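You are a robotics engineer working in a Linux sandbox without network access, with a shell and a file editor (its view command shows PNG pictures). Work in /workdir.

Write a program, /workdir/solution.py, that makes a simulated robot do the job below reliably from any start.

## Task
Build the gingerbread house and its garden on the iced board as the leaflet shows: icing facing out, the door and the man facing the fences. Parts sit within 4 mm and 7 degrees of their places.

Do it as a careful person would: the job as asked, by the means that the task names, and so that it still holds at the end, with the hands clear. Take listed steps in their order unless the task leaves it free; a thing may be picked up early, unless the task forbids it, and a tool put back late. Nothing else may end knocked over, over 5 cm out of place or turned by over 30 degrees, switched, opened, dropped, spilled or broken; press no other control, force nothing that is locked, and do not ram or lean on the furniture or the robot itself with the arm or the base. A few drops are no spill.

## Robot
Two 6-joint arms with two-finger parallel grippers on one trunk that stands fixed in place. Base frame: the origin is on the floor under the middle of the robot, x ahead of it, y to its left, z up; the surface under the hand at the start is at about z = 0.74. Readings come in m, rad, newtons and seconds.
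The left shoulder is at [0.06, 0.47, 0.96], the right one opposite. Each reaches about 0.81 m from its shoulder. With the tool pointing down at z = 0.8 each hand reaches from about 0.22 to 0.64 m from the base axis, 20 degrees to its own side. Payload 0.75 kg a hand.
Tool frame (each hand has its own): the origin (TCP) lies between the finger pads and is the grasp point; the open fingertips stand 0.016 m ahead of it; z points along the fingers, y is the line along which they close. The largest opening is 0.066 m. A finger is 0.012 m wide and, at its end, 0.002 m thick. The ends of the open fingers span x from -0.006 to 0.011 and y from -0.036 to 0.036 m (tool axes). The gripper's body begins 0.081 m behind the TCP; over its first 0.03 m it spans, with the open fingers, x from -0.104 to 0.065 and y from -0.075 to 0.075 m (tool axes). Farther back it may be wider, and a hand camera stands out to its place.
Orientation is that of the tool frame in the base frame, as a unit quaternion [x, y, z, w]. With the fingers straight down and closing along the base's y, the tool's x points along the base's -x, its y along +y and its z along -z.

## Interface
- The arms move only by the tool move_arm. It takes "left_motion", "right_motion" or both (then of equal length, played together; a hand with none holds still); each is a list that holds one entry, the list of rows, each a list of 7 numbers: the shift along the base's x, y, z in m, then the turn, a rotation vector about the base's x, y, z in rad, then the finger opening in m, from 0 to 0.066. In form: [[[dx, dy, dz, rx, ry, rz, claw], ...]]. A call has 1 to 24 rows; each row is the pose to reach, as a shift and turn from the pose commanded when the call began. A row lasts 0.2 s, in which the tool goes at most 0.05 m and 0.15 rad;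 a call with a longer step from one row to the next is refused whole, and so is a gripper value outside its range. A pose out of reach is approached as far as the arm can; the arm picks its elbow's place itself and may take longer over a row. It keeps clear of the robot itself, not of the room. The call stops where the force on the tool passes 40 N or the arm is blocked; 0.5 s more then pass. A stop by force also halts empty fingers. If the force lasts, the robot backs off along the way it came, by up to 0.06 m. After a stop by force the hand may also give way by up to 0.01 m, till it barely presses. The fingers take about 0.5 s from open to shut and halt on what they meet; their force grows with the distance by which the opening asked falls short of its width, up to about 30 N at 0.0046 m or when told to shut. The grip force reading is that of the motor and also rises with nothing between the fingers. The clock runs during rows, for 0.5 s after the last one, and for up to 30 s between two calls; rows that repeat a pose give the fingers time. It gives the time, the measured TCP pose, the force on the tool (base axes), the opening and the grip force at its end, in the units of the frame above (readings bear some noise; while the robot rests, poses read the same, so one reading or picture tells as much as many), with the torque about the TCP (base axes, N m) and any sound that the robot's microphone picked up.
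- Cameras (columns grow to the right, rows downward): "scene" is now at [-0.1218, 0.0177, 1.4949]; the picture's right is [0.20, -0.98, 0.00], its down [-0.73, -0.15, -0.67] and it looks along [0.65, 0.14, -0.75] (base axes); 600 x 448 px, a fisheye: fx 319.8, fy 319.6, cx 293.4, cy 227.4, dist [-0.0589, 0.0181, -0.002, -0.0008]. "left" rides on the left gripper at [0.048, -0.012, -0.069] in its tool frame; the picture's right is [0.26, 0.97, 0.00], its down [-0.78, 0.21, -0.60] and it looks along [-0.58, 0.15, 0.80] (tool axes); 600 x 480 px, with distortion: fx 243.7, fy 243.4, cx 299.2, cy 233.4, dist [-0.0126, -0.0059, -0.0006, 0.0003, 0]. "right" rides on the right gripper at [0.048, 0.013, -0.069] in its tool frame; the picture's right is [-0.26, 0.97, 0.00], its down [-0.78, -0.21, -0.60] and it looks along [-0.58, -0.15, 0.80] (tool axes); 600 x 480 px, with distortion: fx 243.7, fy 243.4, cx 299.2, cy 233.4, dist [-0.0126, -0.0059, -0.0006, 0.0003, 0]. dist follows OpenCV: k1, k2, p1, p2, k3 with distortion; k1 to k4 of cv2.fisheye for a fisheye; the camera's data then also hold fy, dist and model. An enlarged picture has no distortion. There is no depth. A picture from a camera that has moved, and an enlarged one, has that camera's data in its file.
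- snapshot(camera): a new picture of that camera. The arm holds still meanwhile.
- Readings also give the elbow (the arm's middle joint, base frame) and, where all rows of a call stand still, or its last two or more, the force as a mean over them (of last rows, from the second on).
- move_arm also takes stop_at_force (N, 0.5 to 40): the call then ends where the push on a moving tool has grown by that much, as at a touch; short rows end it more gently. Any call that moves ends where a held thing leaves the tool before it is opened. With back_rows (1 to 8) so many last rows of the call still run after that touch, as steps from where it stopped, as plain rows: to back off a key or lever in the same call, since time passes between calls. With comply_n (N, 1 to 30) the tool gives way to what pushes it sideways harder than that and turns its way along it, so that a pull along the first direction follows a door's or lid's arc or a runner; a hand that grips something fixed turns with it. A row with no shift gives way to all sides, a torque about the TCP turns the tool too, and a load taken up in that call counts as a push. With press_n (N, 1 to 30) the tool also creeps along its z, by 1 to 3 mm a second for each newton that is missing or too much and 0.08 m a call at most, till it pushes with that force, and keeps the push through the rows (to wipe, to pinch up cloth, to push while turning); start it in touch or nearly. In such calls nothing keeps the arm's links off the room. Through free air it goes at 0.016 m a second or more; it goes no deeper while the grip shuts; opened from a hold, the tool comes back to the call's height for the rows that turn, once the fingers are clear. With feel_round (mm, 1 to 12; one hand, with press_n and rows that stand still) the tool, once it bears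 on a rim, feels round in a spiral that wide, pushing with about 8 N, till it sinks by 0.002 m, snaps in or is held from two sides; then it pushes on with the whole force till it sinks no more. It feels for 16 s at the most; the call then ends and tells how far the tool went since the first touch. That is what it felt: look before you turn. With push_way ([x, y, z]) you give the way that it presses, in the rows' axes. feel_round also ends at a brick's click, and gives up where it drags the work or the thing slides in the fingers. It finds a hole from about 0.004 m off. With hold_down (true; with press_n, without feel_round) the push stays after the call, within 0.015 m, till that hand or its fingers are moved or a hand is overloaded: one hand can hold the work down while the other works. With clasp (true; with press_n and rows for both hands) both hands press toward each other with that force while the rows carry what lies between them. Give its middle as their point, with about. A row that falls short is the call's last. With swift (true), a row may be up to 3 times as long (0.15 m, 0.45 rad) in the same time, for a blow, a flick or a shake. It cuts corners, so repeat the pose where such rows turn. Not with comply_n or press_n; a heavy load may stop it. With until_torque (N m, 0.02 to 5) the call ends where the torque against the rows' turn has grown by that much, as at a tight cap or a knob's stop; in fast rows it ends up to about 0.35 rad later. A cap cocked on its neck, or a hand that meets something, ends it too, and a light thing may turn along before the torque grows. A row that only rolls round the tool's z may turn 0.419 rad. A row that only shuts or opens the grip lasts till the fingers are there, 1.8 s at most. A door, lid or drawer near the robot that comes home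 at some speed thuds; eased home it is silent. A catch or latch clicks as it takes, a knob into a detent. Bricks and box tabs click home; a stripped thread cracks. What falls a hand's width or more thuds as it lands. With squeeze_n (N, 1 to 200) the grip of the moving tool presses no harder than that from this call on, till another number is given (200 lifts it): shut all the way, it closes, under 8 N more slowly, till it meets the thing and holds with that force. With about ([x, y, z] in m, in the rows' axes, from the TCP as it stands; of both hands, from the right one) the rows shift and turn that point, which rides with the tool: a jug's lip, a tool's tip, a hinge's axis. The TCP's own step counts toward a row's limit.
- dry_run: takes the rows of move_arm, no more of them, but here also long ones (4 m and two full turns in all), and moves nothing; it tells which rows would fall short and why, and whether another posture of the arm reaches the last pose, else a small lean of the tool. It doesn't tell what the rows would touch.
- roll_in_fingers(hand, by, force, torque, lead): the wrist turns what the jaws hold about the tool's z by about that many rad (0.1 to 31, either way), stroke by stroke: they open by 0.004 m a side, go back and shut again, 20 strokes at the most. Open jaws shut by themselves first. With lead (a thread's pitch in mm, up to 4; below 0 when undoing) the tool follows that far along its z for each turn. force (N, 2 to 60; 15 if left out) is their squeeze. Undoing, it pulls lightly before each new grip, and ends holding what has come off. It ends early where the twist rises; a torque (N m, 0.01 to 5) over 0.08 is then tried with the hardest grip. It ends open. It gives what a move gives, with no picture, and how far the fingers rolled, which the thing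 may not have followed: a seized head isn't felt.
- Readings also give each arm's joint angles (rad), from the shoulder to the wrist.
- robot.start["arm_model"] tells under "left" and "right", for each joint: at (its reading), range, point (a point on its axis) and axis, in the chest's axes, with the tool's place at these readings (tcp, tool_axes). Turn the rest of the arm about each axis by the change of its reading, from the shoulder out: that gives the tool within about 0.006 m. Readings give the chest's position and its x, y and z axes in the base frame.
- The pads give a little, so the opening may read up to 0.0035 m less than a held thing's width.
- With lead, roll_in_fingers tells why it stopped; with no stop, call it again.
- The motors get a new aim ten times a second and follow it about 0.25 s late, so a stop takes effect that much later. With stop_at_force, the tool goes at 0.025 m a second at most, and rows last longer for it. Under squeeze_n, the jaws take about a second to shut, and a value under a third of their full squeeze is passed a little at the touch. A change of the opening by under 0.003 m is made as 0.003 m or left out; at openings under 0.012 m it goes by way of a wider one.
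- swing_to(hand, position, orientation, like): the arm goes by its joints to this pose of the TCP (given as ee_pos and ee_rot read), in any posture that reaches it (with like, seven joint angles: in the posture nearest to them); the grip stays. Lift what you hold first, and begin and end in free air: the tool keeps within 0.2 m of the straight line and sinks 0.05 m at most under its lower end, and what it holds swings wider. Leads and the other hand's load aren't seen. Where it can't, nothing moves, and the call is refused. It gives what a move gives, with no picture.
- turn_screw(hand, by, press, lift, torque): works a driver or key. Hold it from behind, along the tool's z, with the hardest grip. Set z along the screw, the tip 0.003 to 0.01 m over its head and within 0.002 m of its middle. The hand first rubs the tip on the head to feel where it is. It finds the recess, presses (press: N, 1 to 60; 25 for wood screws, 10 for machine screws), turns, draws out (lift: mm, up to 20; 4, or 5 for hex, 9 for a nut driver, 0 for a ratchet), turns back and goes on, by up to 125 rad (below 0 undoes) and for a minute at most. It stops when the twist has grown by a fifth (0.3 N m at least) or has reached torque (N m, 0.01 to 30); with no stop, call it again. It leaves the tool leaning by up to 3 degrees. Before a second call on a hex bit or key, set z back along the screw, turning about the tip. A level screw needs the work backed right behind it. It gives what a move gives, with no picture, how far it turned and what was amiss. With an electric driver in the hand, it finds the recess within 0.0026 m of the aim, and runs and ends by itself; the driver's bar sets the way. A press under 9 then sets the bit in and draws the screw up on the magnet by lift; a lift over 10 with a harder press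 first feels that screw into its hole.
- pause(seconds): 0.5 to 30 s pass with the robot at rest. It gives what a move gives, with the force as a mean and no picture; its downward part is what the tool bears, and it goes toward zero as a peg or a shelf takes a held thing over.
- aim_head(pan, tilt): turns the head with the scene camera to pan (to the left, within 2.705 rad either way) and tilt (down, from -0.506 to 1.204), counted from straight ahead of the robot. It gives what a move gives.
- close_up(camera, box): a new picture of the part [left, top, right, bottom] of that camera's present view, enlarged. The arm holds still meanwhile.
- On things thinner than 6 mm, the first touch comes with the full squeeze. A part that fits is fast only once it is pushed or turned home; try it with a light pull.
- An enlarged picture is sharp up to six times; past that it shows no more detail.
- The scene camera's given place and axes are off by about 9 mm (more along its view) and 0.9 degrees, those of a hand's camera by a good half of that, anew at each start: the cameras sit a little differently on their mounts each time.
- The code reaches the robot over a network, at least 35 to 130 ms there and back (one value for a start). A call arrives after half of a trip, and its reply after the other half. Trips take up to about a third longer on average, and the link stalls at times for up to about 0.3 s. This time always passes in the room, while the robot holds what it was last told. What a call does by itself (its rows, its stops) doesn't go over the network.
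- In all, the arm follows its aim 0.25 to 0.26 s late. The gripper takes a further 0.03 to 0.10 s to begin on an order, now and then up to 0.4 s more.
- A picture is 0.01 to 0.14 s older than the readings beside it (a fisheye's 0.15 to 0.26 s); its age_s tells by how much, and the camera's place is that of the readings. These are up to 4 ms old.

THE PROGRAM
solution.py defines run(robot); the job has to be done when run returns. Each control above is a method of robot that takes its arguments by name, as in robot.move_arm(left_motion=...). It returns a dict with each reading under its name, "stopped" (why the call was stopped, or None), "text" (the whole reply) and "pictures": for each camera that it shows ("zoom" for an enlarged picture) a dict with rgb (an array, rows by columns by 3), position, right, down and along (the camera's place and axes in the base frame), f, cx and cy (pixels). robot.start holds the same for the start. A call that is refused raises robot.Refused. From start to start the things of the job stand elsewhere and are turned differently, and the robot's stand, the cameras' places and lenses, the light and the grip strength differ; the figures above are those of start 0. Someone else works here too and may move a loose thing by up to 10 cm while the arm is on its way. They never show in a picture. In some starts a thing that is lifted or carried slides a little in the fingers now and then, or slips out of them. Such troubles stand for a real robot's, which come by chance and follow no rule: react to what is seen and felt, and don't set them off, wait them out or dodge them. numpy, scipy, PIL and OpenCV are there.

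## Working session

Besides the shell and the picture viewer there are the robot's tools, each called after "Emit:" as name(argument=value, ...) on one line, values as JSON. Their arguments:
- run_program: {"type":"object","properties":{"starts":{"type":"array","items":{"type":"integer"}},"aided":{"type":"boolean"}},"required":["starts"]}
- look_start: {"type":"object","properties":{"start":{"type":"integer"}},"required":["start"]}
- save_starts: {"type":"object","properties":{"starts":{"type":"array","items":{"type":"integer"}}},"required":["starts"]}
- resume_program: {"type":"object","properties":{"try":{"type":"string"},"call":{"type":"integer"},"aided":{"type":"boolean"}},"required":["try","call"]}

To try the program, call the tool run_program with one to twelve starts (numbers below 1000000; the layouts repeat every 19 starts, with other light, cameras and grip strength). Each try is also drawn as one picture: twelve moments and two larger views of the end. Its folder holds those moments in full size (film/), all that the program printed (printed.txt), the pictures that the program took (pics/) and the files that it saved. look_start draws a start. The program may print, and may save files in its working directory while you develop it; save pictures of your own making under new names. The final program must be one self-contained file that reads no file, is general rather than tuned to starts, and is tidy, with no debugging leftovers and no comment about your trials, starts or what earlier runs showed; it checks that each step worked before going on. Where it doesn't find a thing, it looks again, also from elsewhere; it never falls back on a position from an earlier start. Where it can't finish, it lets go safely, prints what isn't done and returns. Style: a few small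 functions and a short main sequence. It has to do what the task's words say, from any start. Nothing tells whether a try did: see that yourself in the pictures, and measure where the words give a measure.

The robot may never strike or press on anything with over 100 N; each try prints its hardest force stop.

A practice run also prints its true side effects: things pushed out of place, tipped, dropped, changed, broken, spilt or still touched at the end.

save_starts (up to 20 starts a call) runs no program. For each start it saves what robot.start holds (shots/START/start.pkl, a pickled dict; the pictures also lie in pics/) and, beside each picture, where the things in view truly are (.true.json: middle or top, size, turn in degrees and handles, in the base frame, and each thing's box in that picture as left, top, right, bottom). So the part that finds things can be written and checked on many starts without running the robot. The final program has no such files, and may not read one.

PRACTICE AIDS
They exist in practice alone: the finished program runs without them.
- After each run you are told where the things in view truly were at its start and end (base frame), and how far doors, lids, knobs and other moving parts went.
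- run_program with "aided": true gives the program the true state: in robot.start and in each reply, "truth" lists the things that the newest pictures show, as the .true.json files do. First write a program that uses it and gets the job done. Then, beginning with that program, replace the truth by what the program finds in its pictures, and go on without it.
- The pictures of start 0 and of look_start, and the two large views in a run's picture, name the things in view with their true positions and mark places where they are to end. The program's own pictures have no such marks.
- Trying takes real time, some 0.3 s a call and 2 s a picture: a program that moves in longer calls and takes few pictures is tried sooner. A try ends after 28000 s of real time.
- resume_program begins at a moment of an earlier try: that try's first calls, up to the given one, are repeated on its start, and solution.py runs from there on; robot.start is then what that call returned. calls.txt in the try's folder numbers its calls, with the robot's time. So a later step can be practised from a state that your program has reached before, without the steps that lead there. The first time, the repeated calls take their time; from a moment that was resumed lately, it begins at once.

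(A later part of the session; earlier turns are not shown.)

```bash
cd /workdir; ls; wc -l src/*.py; cat /tmp/ed.py; cat src/a_geo.py src/b_shapes.py
```

```text
dev
lay.py
lay.txt
mont.py
old
pics
runs
shots
solution.py
src
start0
   242 src/a_geo.py
   275 src/b_shapes.py
   349 src/c_eye.py
   228 src/d_arm.py
   199 src/e_world.py
   220 src/f_plan.py
   468 src/g_skills.py
  1981 total
import re
def sub(f,a,b,n=1):
    p='/workdir/src/'+f; s=open(p).read(); assert s.count(a)>=1,(f,a); assert n==0 or s.count(a)==n,(f,a,s.count(a)); open(p,'w').write(s.replace(a,b))
def cut(f,a,b,new):
    p='/workdir/src/'+f; s=open(p).read(); i=s.index(a); j=s.index(b,i) if b else len(s); open(p,'w').write(s[:i]+new+s[j:])
"""Builds the gingerbread house and its garden.

Models of the parts are matched to the pictures. A Kalman filter turns the matches into the poses of the parts
and the errors of the arms and cameras. For each part a planner then picks grips, with a hand-over or a stop on
the way where one arm can't do it all, and each step is checked before the next is planned.
"""
import functools
import itertools
from collections import namedtuple

import cv2
import numpy as np
from scipy.linalg import block_diag
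from scipy.sparse.csgraph import dijkstra
from scipy.spatial import ConvexHull
from scipy.spatial.distance import cdist
from scipy.spatial.transform import Rotation

MM, DEG = 0.001, np.pi / 180
X, Y, Z = np.eye(3)
HERE = np.eye(4)
TABLE = 0.74


class Trouble(Exception):
    """A step didn't go as planned."""


# ---------------------------------------------------------------- poses (4 x 4) and twists (shift, turn)

def norm(v):
    return np.linalg.norm(v, axis=-1)


def unit(v):
    return np.asarray(v, float) / np.maximum(norm(v), 1e-12)[..., None]


def rot(v):
    return cv2.Rodrigues(np.asarray(v, float))[0]


def rotvec(R):
    return Rotation.from_matrix(R).as_rotvec()


def pose(p=(0, 0, 0), R=np.eye(3)):
    T = np.eye(4)
    T[:3, :3], T[:3, 3] = R, p
    return T


def at(x=0, y=0, z=0, yaw=0):
    """A pose given in mm and degrees."""
    return pose(np.array([x, y, z]) * MM, rot(Z * yaw * DEG))


def turn(axis, angles):
    """The poses that are turned by these angles about the axis 0, 1 or 2."""
    T = np.tile(HERE, (*np.shape(angles), 1, 1))
    i, j = (axis + 1) % 3, (axis + 2) % 3
    T[..., i, i] = T[..., j, j] = np.cos(angles)
    T[..., j, i], T[..., i, j] = np.sin(angles), -np.sin(angles)
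    return T


def inv(T):
    return np.linalg.inv(T)


def apply(T, points):
    """Points carried by a pose, or by each of a row of poses."""
    return np.asarray(points) @ T[..., :3, :3].swapaxes(-1, -2) + (T[:3, 3] if T.ndim == 2 else T[:, None, :3, 3])


def axes(z, y):
    """The axes with this z, and with y as near to this y as can be."""
    z = unit(z)
    y = unit(np.asarray(y) - z * np.dot(y, z))
    return np.column_stack([np.cross(y, z), y, z])


def nudge(twist):
    return pose(twist[:3], rot(twist[3:]))


def twist_of(T):
    return np.r_[T[:3, 3], rotvec(T[:3, :3])]


def adjoint(T):
    """Carries a twist from the frame T into the frame that T is given in."""
    R = T[:3, :3]
    return np.block([[R, np.cross(T[:3, 3], R.T).T], [np.zeros((3, 3)), R]])


def spread(mm, degrees, T=HERE):
    """The covariance of a twist that has these standard deviations in the frame T."""
    root = adjoint(T) * np.r_[np.broadcast_to(mm, 3) * MM, np.broadcast_to(degrees, 3) * DEG]
    return root @ root.T


def step_between(A, B):
    """The shift and the turn, in the base's axes, that lead from one pose to another."""
    return np.r_[B[:3, 3] - A[:3, 3], rotvec(B[:3, :3] @ A[:3, :3].T)]


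def blend(A, B, share):
    step = share * step_between(A, B)
    return pose(A[:3, 3] + step[:3], rot(step[3:]) @ A[:3, :3])


# ---------------------------------------------------------------- solids made of coloured convex pieces

class Solid:
    def __init__(self, pieces):
        """pieces: pairs of corner points in mm and a colour."""
        self.hulls, edges, corners = [], [], []
        for points, _ in pieces:
            hull = ConvexHull(np.asarray(points, float) * MM)
            base = sum(map(len, corners))
            corners.append(hull.points)
            self.hulls.append(hull.equations[np.unique(hull.equations.round(6), axis=0, return_index=True)[1]])
            for i, k in itertools.product(range(len(hull.simplices)), range(3)):
                j = hull.neighbors[i, k]
                if i < j and hull.equations[i, :3] @ hull.equations[j, :3] < 0.9999:
                    edges.append((np.delete(hull.simplices[i], k) + base, hull.equations[[i, j]]))
        self.corners, self.planes = np.vstack(corners), np.vstack(self.hulls)
        self.counts = np.array([len(planes) for planes in self.hulls])
        self.colours = np.array([colour for _, colour in pieces], float)
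        self.ends, self.faces = (np.array(v) for v in zip(*edges))
        self.low, self.high = (np.array([f(c, 0) for c in corners]) for f in (np.min, np.max))
        self.centre = (self.low.min(0) + self.high.max(0)) / 2
        self.radius = norm(self.corners - self.centre).max()

    def points(self):
        """Points strewn along the edges."""
        gap = max(4 * MM, self.radius / 14)
        points = np.vstack([np.linspace(a, b, int(norm(b - a) / gap) + 2) for a, b in self.corners[self.ends]])
        points = points[np.argsort(-norm(points - self.centre))]
        return points[np.unique((points / (0.7 * gap)).round(), axis=0, return_index=True)[1]]

    def skin(self):
        """Points strewn over the surface; their normals, as long as their shares of it are large; their colours."""
        grid, found = np.stack(np.meshgrid(*[np.linspace(-1, 1, 23) * self.radius] * 2, [-9]), -1).reshape(-1, 3), []
        for way in (*np.eye(3), *-np.eye(3)):
            eye, rays = self.centre + 9 * way, grid @ (axes(way, np.roll(way, 1)) @ rot(0.2 * Z)).T
            depth, normal, colour = self.cast(eye, rays)
            hit = normal @ way > 0.6
            found.append((eye + rays[hit] * depth[hit, None], normal[hit] / (normal[hit] @ way)[:, None], colour[hit]))
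        return [np.vstack(column) for column in zip(*found)]

    def cast(self, eye, rays):
        """For rays from the eye: how far along them the solid is hit, and the normal and colour there."""
        depth, normal, colour = np.full(len(rays), np.inf), np.zeros(rays.shape), np.zeros(rays.shape)
        near = np.flatnonzero(norm(np.cross(rays, self.centre - eye)) < self.radius * norm(rays))
        enter, leave = 0, np.inf
        for k in range(3):
            a, b = (np.outer(1 / (rays[near, k] + 1e-12), v[:, k] - eye[k]) for v in (self.low, self.high))
            enter, leave = np.maximum(enter, np.minimum(a, b)), np.minimum(leave, np.maximum(a, b))
        ray, piece = np.nonzero(enter <= leave)
        if not len(ray):
            return depth, normal, colour
        ray, counts = near[ray], self.counts[piece]
        first = np.cumsum(counts) - counts
        index = np.repeat(np.cumsum(self.counts)[piece] - counts - first, counts) + np.arange(counts.sum())
        planes = self.planes[index]
        slope = np.einsum('ij,ij->i', planes[:, :3], np.repeat(rays[ray], counts, 0)) + 1e-12
        t = -(planes[:, :3] @ eye + planes[:, 3]) / slope
        enter = np.maximum.reduceat(np.where(slope < 0, t, -np.inf), first)
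        leave = np.minimum.reduceat(np.where(slope > 0, t, np.inf), first)
        face = np.maximum.reduceat(np.where(t == np.repeat(enter, counts), index, 0), first)
        hits = np.flatnonzero((enter < leave) & (enter > 0))
        hits = hits[np.argsort(-enter[hits])]
        depth[ray[hits]], normal[ray[hits]] = enter[hits], self.planes[face[hits], :3]
        colour[ray[hits]] = self.colours[piece[hits]]
        return depth, normal, colour

    def lines(self, eye):
        """The edges that can show from the eye: outlines of the pieces, and creases that face it."""
        facing = self.faces[:, :, :3] @ eye + self.faces[:, :, 3] > 0
        crease = np.einsum('ij,ij->i', self.faces[:, 0, :3], self.faces[:, 1, :3]) < 0.85
        return self.ends[(facing[:, 0] != facing[:, 1]) | (facing[:, 0] & crease)]

    def distance(self, points, within):
        """A lower bound of each point's distance from the solid, worked out up to `within`."""
        def inside(p, low, high):
            return np.flatnonzero(functools.reduce(np.logical_and, (
                np.abs(p[:, k] - (low[k] + high[k]) / 2) < (high[k] - low[k]) / 2 + within for k in range(3))))

        result = np.full(len(points), float(within))
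        near = inside(points, self.low.min(0), self.high.max(0))
        points = points[near]
        for planes, low, high in zip(self.hulls, self.low, self.high) if len(near) else ():
            close = inside(points, low, high)
            if len(close):
                boxed = norm(points[close] - points[close].clip(low, high))
                sided = (planes[:, :3] @ points[close].T + planes[:, 3:]).max(0)
                result[near[close]] = np.minimum(result[near[close]], np.where(boxed > 0, np.maximum(boxed, sided), sided))
        return result


def clearance(solid, poses, others, within, room=None):
    """How near a solid comes to the others (solid, pose) at each of its poses, or the lesser `room` known."""
    room = np.full(len(poses), float(within)) if room is None else room.copy()
    for other, T in others:
        local = inv(T) @ poses
        reach = solid.radius + within
        near = np.flatnonzero((other.distance(apply(local, [solid.centre])[:, 0], reach) < reach) & (room > 0))
        for batch in np.array_split(near, len(near) // 100 + 1) if len(near) else ():
            for a, b, between in (solid, other, local[batch]), (other, solid, inv(local[batch])):
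                gaps = b.distance(apply(between, a.points).reshape(-1, 3), within)
                room[batch] = np.minimum(room[batch], gaps.reshape(len(batch), -1).min(1))
    return room


def box(x0, x1, y0, y1, z0, z1):
    return np.array(list(itertools.product((x0, x1), (y0, y1), (z0, z1))), float)


def slab(outline, y0=-4, y1=4):
    """A convex outline (x, z), drawn out along y."""
    return np.array([(x, y, z) for x, z in outline for y in (y0, y1)], float)


def arc(x, y, r, start=0, end=360, n=16):
    return [(x + r * np.cos(a), y + r * np.sin(a)) for a in np.linspace(start, end, n + 1) * DEG]


def lathe(x, y, profile, n=20):
    """A convex profile (radius, z), turned about the upright through x, y."""
    return np.array([(*p, z) for r, z in profile for p in arc(x, y, r, n=n)[1:]])


def both_sides(outline):
    return [(side * x, z) for x, z in outline for side in (1, -1)]


def mirrored(points):
    return [np.asarray(points, float) * (side, 1, 1) for side in (1, -1)]


# ---------------------------------------------------------------- the kit (mm; x to the right, y to the back, z up)

WALL, CLOTH, PLATE, ICING = (170, 165, 155), (88, 113, 136), (200, 203, 205), (236, 228, 214)
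BISCUIT, WOOD, WAFER, COCOA = (178, 104, 55), (205, 165, 108), (200, 170, 100), (80, 45, 25)
RED, YELLOW, GREEN, BLUE = (180, 36, 42), (215, 168, 30), (45, 130, 48), (45, 95, 180)
PINK, PAPER, DARK, BLACK = (238, 175, 190), (205, 203, 197), (45, 32, 30), (42, 42, 42)
SPINS = turn(2, np.arange(0, 360, 15) * DEG)
LYING = turn(0, -90 * DEG)

# Where a part can be gripped: the point between the pads, the line along which they close, the width there,
# how far the fingertips reach past the point, how much worse this grip is than the best, and by how many degrees
# the hand comes askew; the part squares up with the pads as it is lifted.
Pinch = namedtuple('Pinch', 'point axis width depth cost skew', defaults=(0,))


class Kind:
    """body: its pieces; icing: pieces that only show; turns: the turns that leave it the same; rests: how a part
    can be laid down. A thing without pinches is steady: it always stands level on the table."""

    def __init__(self, name, body, icing=(), pinches=(), turns=HERE[None], rests=(LYING, HERE)):
        self.name, self.pinches, self.turns, self.steady = name, pinches, turns, not pinches
        self.core, self.look = Solid(body), Solid([*body, *icing])
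        self.round = len(turns) >= len(SPINS)
        self.rests = [pose([*-apply(T, self.core.centre)[:2], -apply(T, self.core.corners)[:, 2].min()]) @ T for T in rests]


def socket(x, y, half_x, base, colour, floor, half_y=4, wall=5.5, height=12.4):
    """A slot: four walls that are chamfered inside at the top, and its floor."""
    profile = (0.5, 0), (0.5, height - 2.4), (3, height), (0.5 + wall, height), (0.5 + wall, 0)
    corners = (1, 1), (1, -1), (-1, -1), (-1, 1), (1, 1)
    walls = [[(x + i * (half_x + out), y + j * (half_y + out), base + z) for out, z in profile for i, j in pair]
             for pair in itertools.pairwise(corners)]
    bottom = box(x - half_x - 0.5, x + half_x + 0.5, y - half_y - 0.5, y + half_y + 0.5, base - 1, base + 0.5)
    return [(points, colour) for points in walls] + [(bottom, floor)]


def sweet(x, y, z, r, colour):
    return lathe(x, y, [(0.8 * r, z), (r, z + 0.2 * r), (0.75 * r, z + 0.42 * r), (0.3 * r, z + 0.56 * r)], 12), colour


def stud(x, z, r, colour):
    """A sweet on a part's front."""
    return sweet(x, z, 4.1, r, colour)[0][:, [0, 2, 1]] * (1, -1, 1), colour


def piping(path, r=1.3, colour=ICING):
    """A line of icing on a part's front."""
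    section = (1, 0), (1, 0.5), (0.45, 1.1), (-0.45, 1.1), (-1, 0.5), (-1, 0)
    lines = [(a, b, unit(b - a)[::-1] * (r, -r)) for a, b in itertools.pairwise(np.array(path, float))]
    return [([(p[0] + s * n[0], -4 - h * r, p[1] + s * n[1]) for p in (a, b) for s, h in section], colour)
            for a, b, n in lines]


def by_faces(middle, points):
    """Pinches across a flat part's faces; they are the better, the nearer they lie over its middle."""
    return [Pinch((side * x, 0, z), Y, 8, 7, 0.02 * x + 0.01 * abs(z - middle))
            for x, z in points for side in ((1, -1) if x else (1,))]


def by_edges(x, z, axis, width, cost):
    return [Pinch((x, 0, z), axis, width, depth, cost + extra) for depth, extra in ((7, 0), (2, 1))]


def iced_board():
    def bevelled(x, y0, y1, z0, z1, bevel):
        return np.vstack([box(-x, x, y0, y1, z0, z1 - bevel), box(bevel - x, x - bevel, y0 + bevel, y1 - bevel, z0, z1)])

    body = [(bevelled(149.8, -111.8, 111.8, 0, 11.8, 1.2), PLATE), (bevelled(46.5, -6.5, 76.5, 11.8, 26.6, 2.5), ICING)]
    body += socket(0, 35, 55, 12, ICING, DARK, 50, 7, 14.5) + socket(0, -58, 14, 12, ICING, DARK)
    for side in 1, -1:
        body += socket(side * 115, 60, 9, 12, ICING, DARK) + socket(side * 50, -94, 28, 12, ICING, DARK)
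        body += [(lathe(side * 112, -40, [(13.6, 11.8), (7.9, 30.7)]), GREEN)]
    icing = [(s * ribbon + (0, 0, 5.2), RED) for s in (1, -1) for ribbon in (box(149.9, 150.7, -108, 108, -4, 4), box(-146, 146, 111.9, 112.7, -4, 4))]
    icing += [sweet(x, y, 11.8, 4.1, colour) for x, y, colour in
              ((-6, -78, RED), (5, -86, GREEN), (-5, -95, YELLOW), (5, -104, BLUE), (4, -40, PINK))]
    return Kind('iced board', body, icing)


def stand(name, half_x, half_y, slots, more=()):
    sockets = [piece for kind, x, y in slots for piece in socket(x, y, half_width(kind), 10, WOOD, (110, 80, 50))]
    return Kind(name, [(box(-half_x, half_x, -half_y, half_y, 0, 10), WOOD), *sockets, *more])


def half_width(kind):
    """Half the width of a flat part's foot."""
    return kind.core.corners[kind.core.corners[:, 2] < MM, 0].max() / MM


def gable(name, icing):
    down, out = unit([1, -1]), unit([1, 1])
    foot = np.array([0, APEX]) + PEG * down
    peg = slab([foot + s * w * down + h * out for w, h in ((6.4, -1), (6.4, 8), (4.8, 11.7)) for s in (1, -1)])
    body = [slab([*both_sides([(55, 0), (55, APEX - 55)]), (0, APEX)]), *mirrored(peg)]
    border = piping([(-50.3, 18.2), (-50.3, 64.4), (0, 113.7), (50.3, 64.4), (50.3, 18.2)])
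    pinches = by_faces(75, [(0, 104), (0, 78), (26, 78), (42, 54), (42, 28), (0, 12), (30, 12)])
    pinches += [pinch for s in (1, -1) for pinch in by_edges(s * (foot[0] + 3.5), foot[1] + 3.5, unit([s, 0, -1]), 13, 14)]
    return Kind(name, [(points, BISCUIT) for points in body], border + icing, pinches)


def door_gable():
    icing = [(slab([(15.2, 17.6), *arc(0, 48.5, 15.2, 0, 180, 8), (-15.2, 17.6)], -4.6, -3.9), RED)]
    icing += piping([(16.2, 18.2), *arc(0, 48.5, 16.2, 0, 180, 8), (-16.2, 18.2)]) + piping(arc(0, 86.8, 8, n=10), 1.8, GREEN)
    icing += [stud(x, 29 + 14.1 * k, 3.9, colour) for x in (33, -33) for k, colour in enumerate((YELLOW, GREEN, PINK))]
    return gable('door gable', icing)


def window_gable():
    icing = piping(arc(0, 58.6, 18)) + piping([(-18, 58.6), (18, 58.6)], 1.1) + piping([(0, 40.6), (0, 76.6)], 1.1)
    return gable('window gable', icing + [stud(0, 58.6, 3.6, YELLOW)] + [stud(x, 27, 3.9, BLUE) for x in (-30, -10, 10, 30)])


def side_wall():
    icing = [(box(x - 11, x + 11, -4.3, -3.9, 23, 47), YELLOW) for x in (-19, 19)]
    for x, k in itertools.product((-19, 19), (-1, 0, 1)):
        icing += piping([(x - 11, 35 + 12 * k), (x + 11, 35 + 12 * k)], 1) + piping([(x + 11 * k, 23), (x + 11 * k, 47)], 1)
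    pinches = by_faces(45, [(0, 50), (0, 34), (10, 56), (21, 56), (31, 55), (31, 28), (0, 12)]) + by_edges(0, 31.5, Z, 63, 5)
    return Kind('side wall', [(box(-41, 41, -4, 4, 0, 63), BISCUIT)], icing, pinches)


def tree():
    tiers = [(23.9, 18), (11.2, 40.3)], [(18.6, 40.3), (7.5, 60.7)], [(12.7, 60.7), (0.8, 85)]
    body = [(slab(both_sides(outline)), BISCUIT) for outline in ([(9, 0), (9, 18)], *tiers)]
    icing = [(slab(both_sides([(max(x - 1.1, 0.1), min(z, 83)) for x, z in tier]), -4.4, 4.4), GREEN) for tier in tiers]
    icing += [stud(x, z, 2.3, colour) for x, z, colour in ((-1, 65, RED), (5, 46, PINK), (-7, 29, YELLOW), (11, 24, RED))]
    return Kind('tree', body, icing, by_faces(48, [(0, 64), (0, 47), (0, 28), (10, 25), (0, 10)]) + by_edges(0, 9, X, 18, 3))


def man():
    outlines = (both_sides([(14, 0), (14, 8.5), (11, 35)]), arc(0, 58.3, 10.7)[1:],
                both_sides([(21.8, 35), (23, 44.7), (11, 46.8), (4, 48.8)]))
    icing = [stud(0, 24.8 + 8.1 * k, 2.5, colour) for k, colour in enumerate((RED, GREEN, RED))]
    icing += [stud(x, 60.6, 1.6, ICING) for x in (-4, 4)] + piping(arc(0, 57.3, 5.5, 205, 335, 3), 1)
    pinches = by_faces(45, [(0, 58), (0, 41), (14, 40), (0, 16)])
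    pinches += by_edges(0, 58.3, X, 21, 0.8) + by_edges(0, 41, X, 46, 1.2) + by_edges(0, 24, X, 24, 2)
    return Kind('man', [(slab(outline), BISCUIT) for outline in outlines], icing, pinches)


def fence():
    body = [box(-28, 28, -4, 4, 0, 30.2), *(slab([(x - 7, 30.2), (x + 7, 30.2), (x, 42)]) for x in (-21, -7, 7, 21))]
    icing = [(box(-26.4, 26.4, -4.2, 4.2, z - 1.9, z + 1.9), COCOA) for z in (19.4, 28.7)]
    pinches = by_faces(25, [(0, 25), (7, 27), (19, 26), (0, 10)]) + by_edges(0, 21, X, 56, 2)
    return Kind('fence', [(points, WAFER) for points in body], icing, pinches, SPINS[::12])


def roof():
    plate = mirrored(box(7.8, 47.5, -66, 66, 0, 8)) + [box(-7.8, 7.8, *y, 0, 8) for y in ((-66, -51), (-41, 41), (51, 66))]
    body = [(points, BISCUIT) for points in plate] + [(lathe(0, 0, [(10.9, 8), (10.9, 25.5), (9, 27.5)]), PINK)]
    icing = [sweet(s * 31, s * (2.5 - k) * 20.6, 8, 3.5, (YELLOW, GREEN, RED)[k % 3]) for s in (1, -1) for k in range(6)]
    pinches = [Pinch((0, 0, 20), T[:3, 0], 22, 7, 0) for T in SPINS[:12]]
    pinches += [Pinch((x, y, 4), Z, 8, 6, 4) for x, y in ((36, 0), (24, 57), (-24, 57))]
    return Kind('roof', body, icing, pinches, SPINS[::12], [HERE])


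def lollipop(name, colour):
    head = lathe(0, 0, [(r, BALL + z) for r, z in arc(0, 0, 11.4, -80, 80, 8)], 16)
    body = [(head, colour), (lathe(0, 0, [(12.3, 61.2), (12.3, 65.6)], 16), colour),
            (lathe(0, 0, [(1.1, 0), (2.2, 1.8), (2.2, 63)], 12), ICING)]
    pinches = [Pinch((0, 0, BALL), rot(Y * slant * DEG) @ X, 24, 5, abs(slant) / 25) for slant in range(-54, 55, 18)]
    pinches += [Pinch((0, 0, z), X, 4.4, 4, 2.5) for z in (42, 24)]
    return Kind(name, body, (), pinches, SPINS, [turn(0, 81 * DEG)])


def candy_stick():
    pinches = [Pinch((0, 0, z), X, 13, 3.5, 0.03 * z) for z in (0, 22, 45)]
    body = [(lathe(0, 0, [(6.5, -63), (6.5, 63)]), (215, 208, 200))]
    return Kind('candy stick', body, (), pinches, np.vstack([SPINS, SPINS @ turn(0, np.pi)]), [LYING])


def candy_rest():
    blocks = [p for y in (-45, 45) for p in mirrored(slab([(0, 0), (16, 0), (16, 13), (6.6, 13), (0, 10)], y - 4, y + 4))]
    return Kind('candy rest', [(points, WOOD) for points in (box(-16, 16, -51.4, 51.4, 0, 4), *blocks)])


def leaflet():
    sheet = apply(turn(0, -LEAN * DEG), box(-210, 210, 0, 2, 0, 303))
    return Kind('leaflet', [(sheet, PAPER)])


APEX, PEG, BALL, LEAN = 120.8, 48, 63.4, 29
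GABLES = DOOR, WINDOW = door_gable(), window_gable()
SIDE, ROOF, CANDY, TREE, MAN, FENCE = side_wall(), roof(), candy_stick(), tree(), man(), fence()
LOLLIES = RED_LOLLY, YELLOW_LOLLY = lollipop('red lollipop', RED), lollipop('yellow lollipop', YELLOW)
WALL_SLOTS = (SIDE, 0, -105), (SIDE, 0, -35), (DOOR, 0, 35), (WINDOW, 0, 105)
TRIM_SLOTS = (FENCE, -42, -85), (FENCE, 42, -85), (MAN, 0, 0), (TREE, -42, 85), (TREE, 42, 85)
HOLDERS = [(lathe(x, 0, [(8.9, 10), (8.9, 26.4)]), WOOD) for x in (-64, 64)]
BOARD, LEAFLET = iced_board(), leaflet()

# The things that hold parts at first, with their parts.
STANDS = {
    stand('wall stand', 66, 125, WALL_SLOTS): [(kind, at(x, y, 10.5)) for kind, x, y in WALL_SLOTS],
    stand('trimmings stand', 88, 110, TRIM_SLOTS, HOLDERS): [(kind, at(x, y, 10.5)) for kind, x, y in TRIM_SLOTS],
    candy_rest(): [(CANDY, at(z=18.5) @ LYING)],
}
LOOSE = ROOF, ROOF, *LOLLIES

# A part's place on the board, and the way into it: the poses through which it comes, from the one in which it is
# let go back to the first. lean is how it is held there, and cost what that costs.
Place = namedtuple('Place', 'kind local way lean cost', defaults=(HERE, 0))


def straight(kind, local, depth, way=Z):
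    """A place that a part enters by a straight way, `depth` mm of it in touch."""
    return Place(kind, local, np.array([at(*way * height) @ local for height in (0, depth + 3, depth + 28)]))


def slot(kind, x, y, yaw=0):
    return straight(kind, at(x, y, 12.5, yaw), 14)


def between_gables(side):
    """A wall comes in from the side, askew. Its leading end is brought against one gable; then the other end fits."""
    local = at(side * 51, 35, 12.5, side * 90)
    return Place(SIDE, local, local @ [HERE, at(z=18), at(2.5, 0, 34), at(2.5, -8, 35, 8), at(-4, -8, 35, 8), at(-4, -25, 43, 8)])


def on_pegs(side):
    local = at(0, 35, 12.5 + APEX) @ turn(1, side * 45 * DEG) @ at(side * PEG)
    return straight(ROOF, local, 12, local[:3, 2])


def in_gumdrop(kind, side):
    return straight(kind, at(side * 112, -40, 13), 18)


def leanings(place):
    """The ways to fill a place. A wall that the hand can't reach upright is set into its groove leaning outward
    or inward; the opened fingers then push it upright, and it slides home."""
    yield place
    for angle in (6, 11, 16) if place.kind is SIDE else (4, -4, 8, -8, 12, -12) if place.kind in GABLES else ():
        rise, tilt, height = 0.62 * abs(angle), turn(0, angle * DEG), 56 if place.kind is SIDE else 90
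        way = np.array([place.way[0] @ at(z=rise), *place.way[1:]]) @ tilt
        yield place._replace(way=way, lean=at(z=height + rise) @ tilt @ at(z=-height), cost=1 + abs(angle) * height / 300)


STEPS = [
    [slot(WINDOW, 0, 81, 180), slot(DOOR, 0, -11)],
    [between_gables(-1), between_gables(1)],
    [on_pegs(1), on_pegs(-1)],
    [straight(CANDY, at(0, 35, 12.5 + APEX + 8) @ LYING, 6)],
    [slot(TREE, -115, 60), slot(TREE, 115, 60), in_gumdrop(RED_LOLLY, -1), in_gumdrop(YELLOW_LOLLY, 1)],
    [slot(MAN, 0, -58), slot(FENCE, -50, -94), slot(FENCE, 50, -94)],
]
YARD = straight(ROOF, at(0, -81, 24.4, 90), 5)  # a roof can lie on the empty front sockets


# ---------------------------------------------------------------- the robot's shape (mm)

TIP = 16.4


def finger_middle(z):
    """The tool's x of the fingers' middle line at the tool's z."""
    return 3.6 + 0.104 * (z - TIP)


@functools.cache
def fingers(gap, sections=2):
    stations = (TIP, 4.8, -0.6, 2.6), (-33.5, 19.3, 5.2, 25.4), (-48, 23.5, 6.2, 27), (-60, 24, 7.9, 27)
    rings = [[(finger_middle(z) + s * half, gap / 2 + y, z) for y in faces for s in (1, -1)] for z, half, *faces in stations]
    return Solid([(np.vstack(part) * (1, side, 1), BLACK) for part in (rings[:2], rings[1:])[:sections] for side in (1, -1)])


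def palm(side):
    pieces = (box(-22, 22, -76, 76, -104, -75), box(-20, 20, -45, 45, -76, -60), box(-40, 24, -45, 45, -140, -104),
              box(-118, -40, -24, 24, -142, -93), box(-38, 38, -42, 42, -215, -140))
    camera = box(20, 66, -12 * side - 10, -12 * side + 10, -104, -72)
    return Solid([(points, BLACK) for points in pieces]), Solid([(camera, BLACK)])


FOREARM = Solid([(box(-38, 38, -44, 44, -30, 310), BLACK)])
UPPER_ARM = Solid([(np.vstack([box(-40, 40, -50, 50, 0, 300), box(40, 95, -50, 50, 260, 335)]), BLACK)])
TRUNK = Solid([(points, BLACK) for points in (box(-200, 180, -620, 620, 700, 835), box(-200, 195, -620, 620, 700, 800),
                                              *(lathe(60, y, [(100, 835), (65, 1000)], 8) for y in (-470, 470)))])
```

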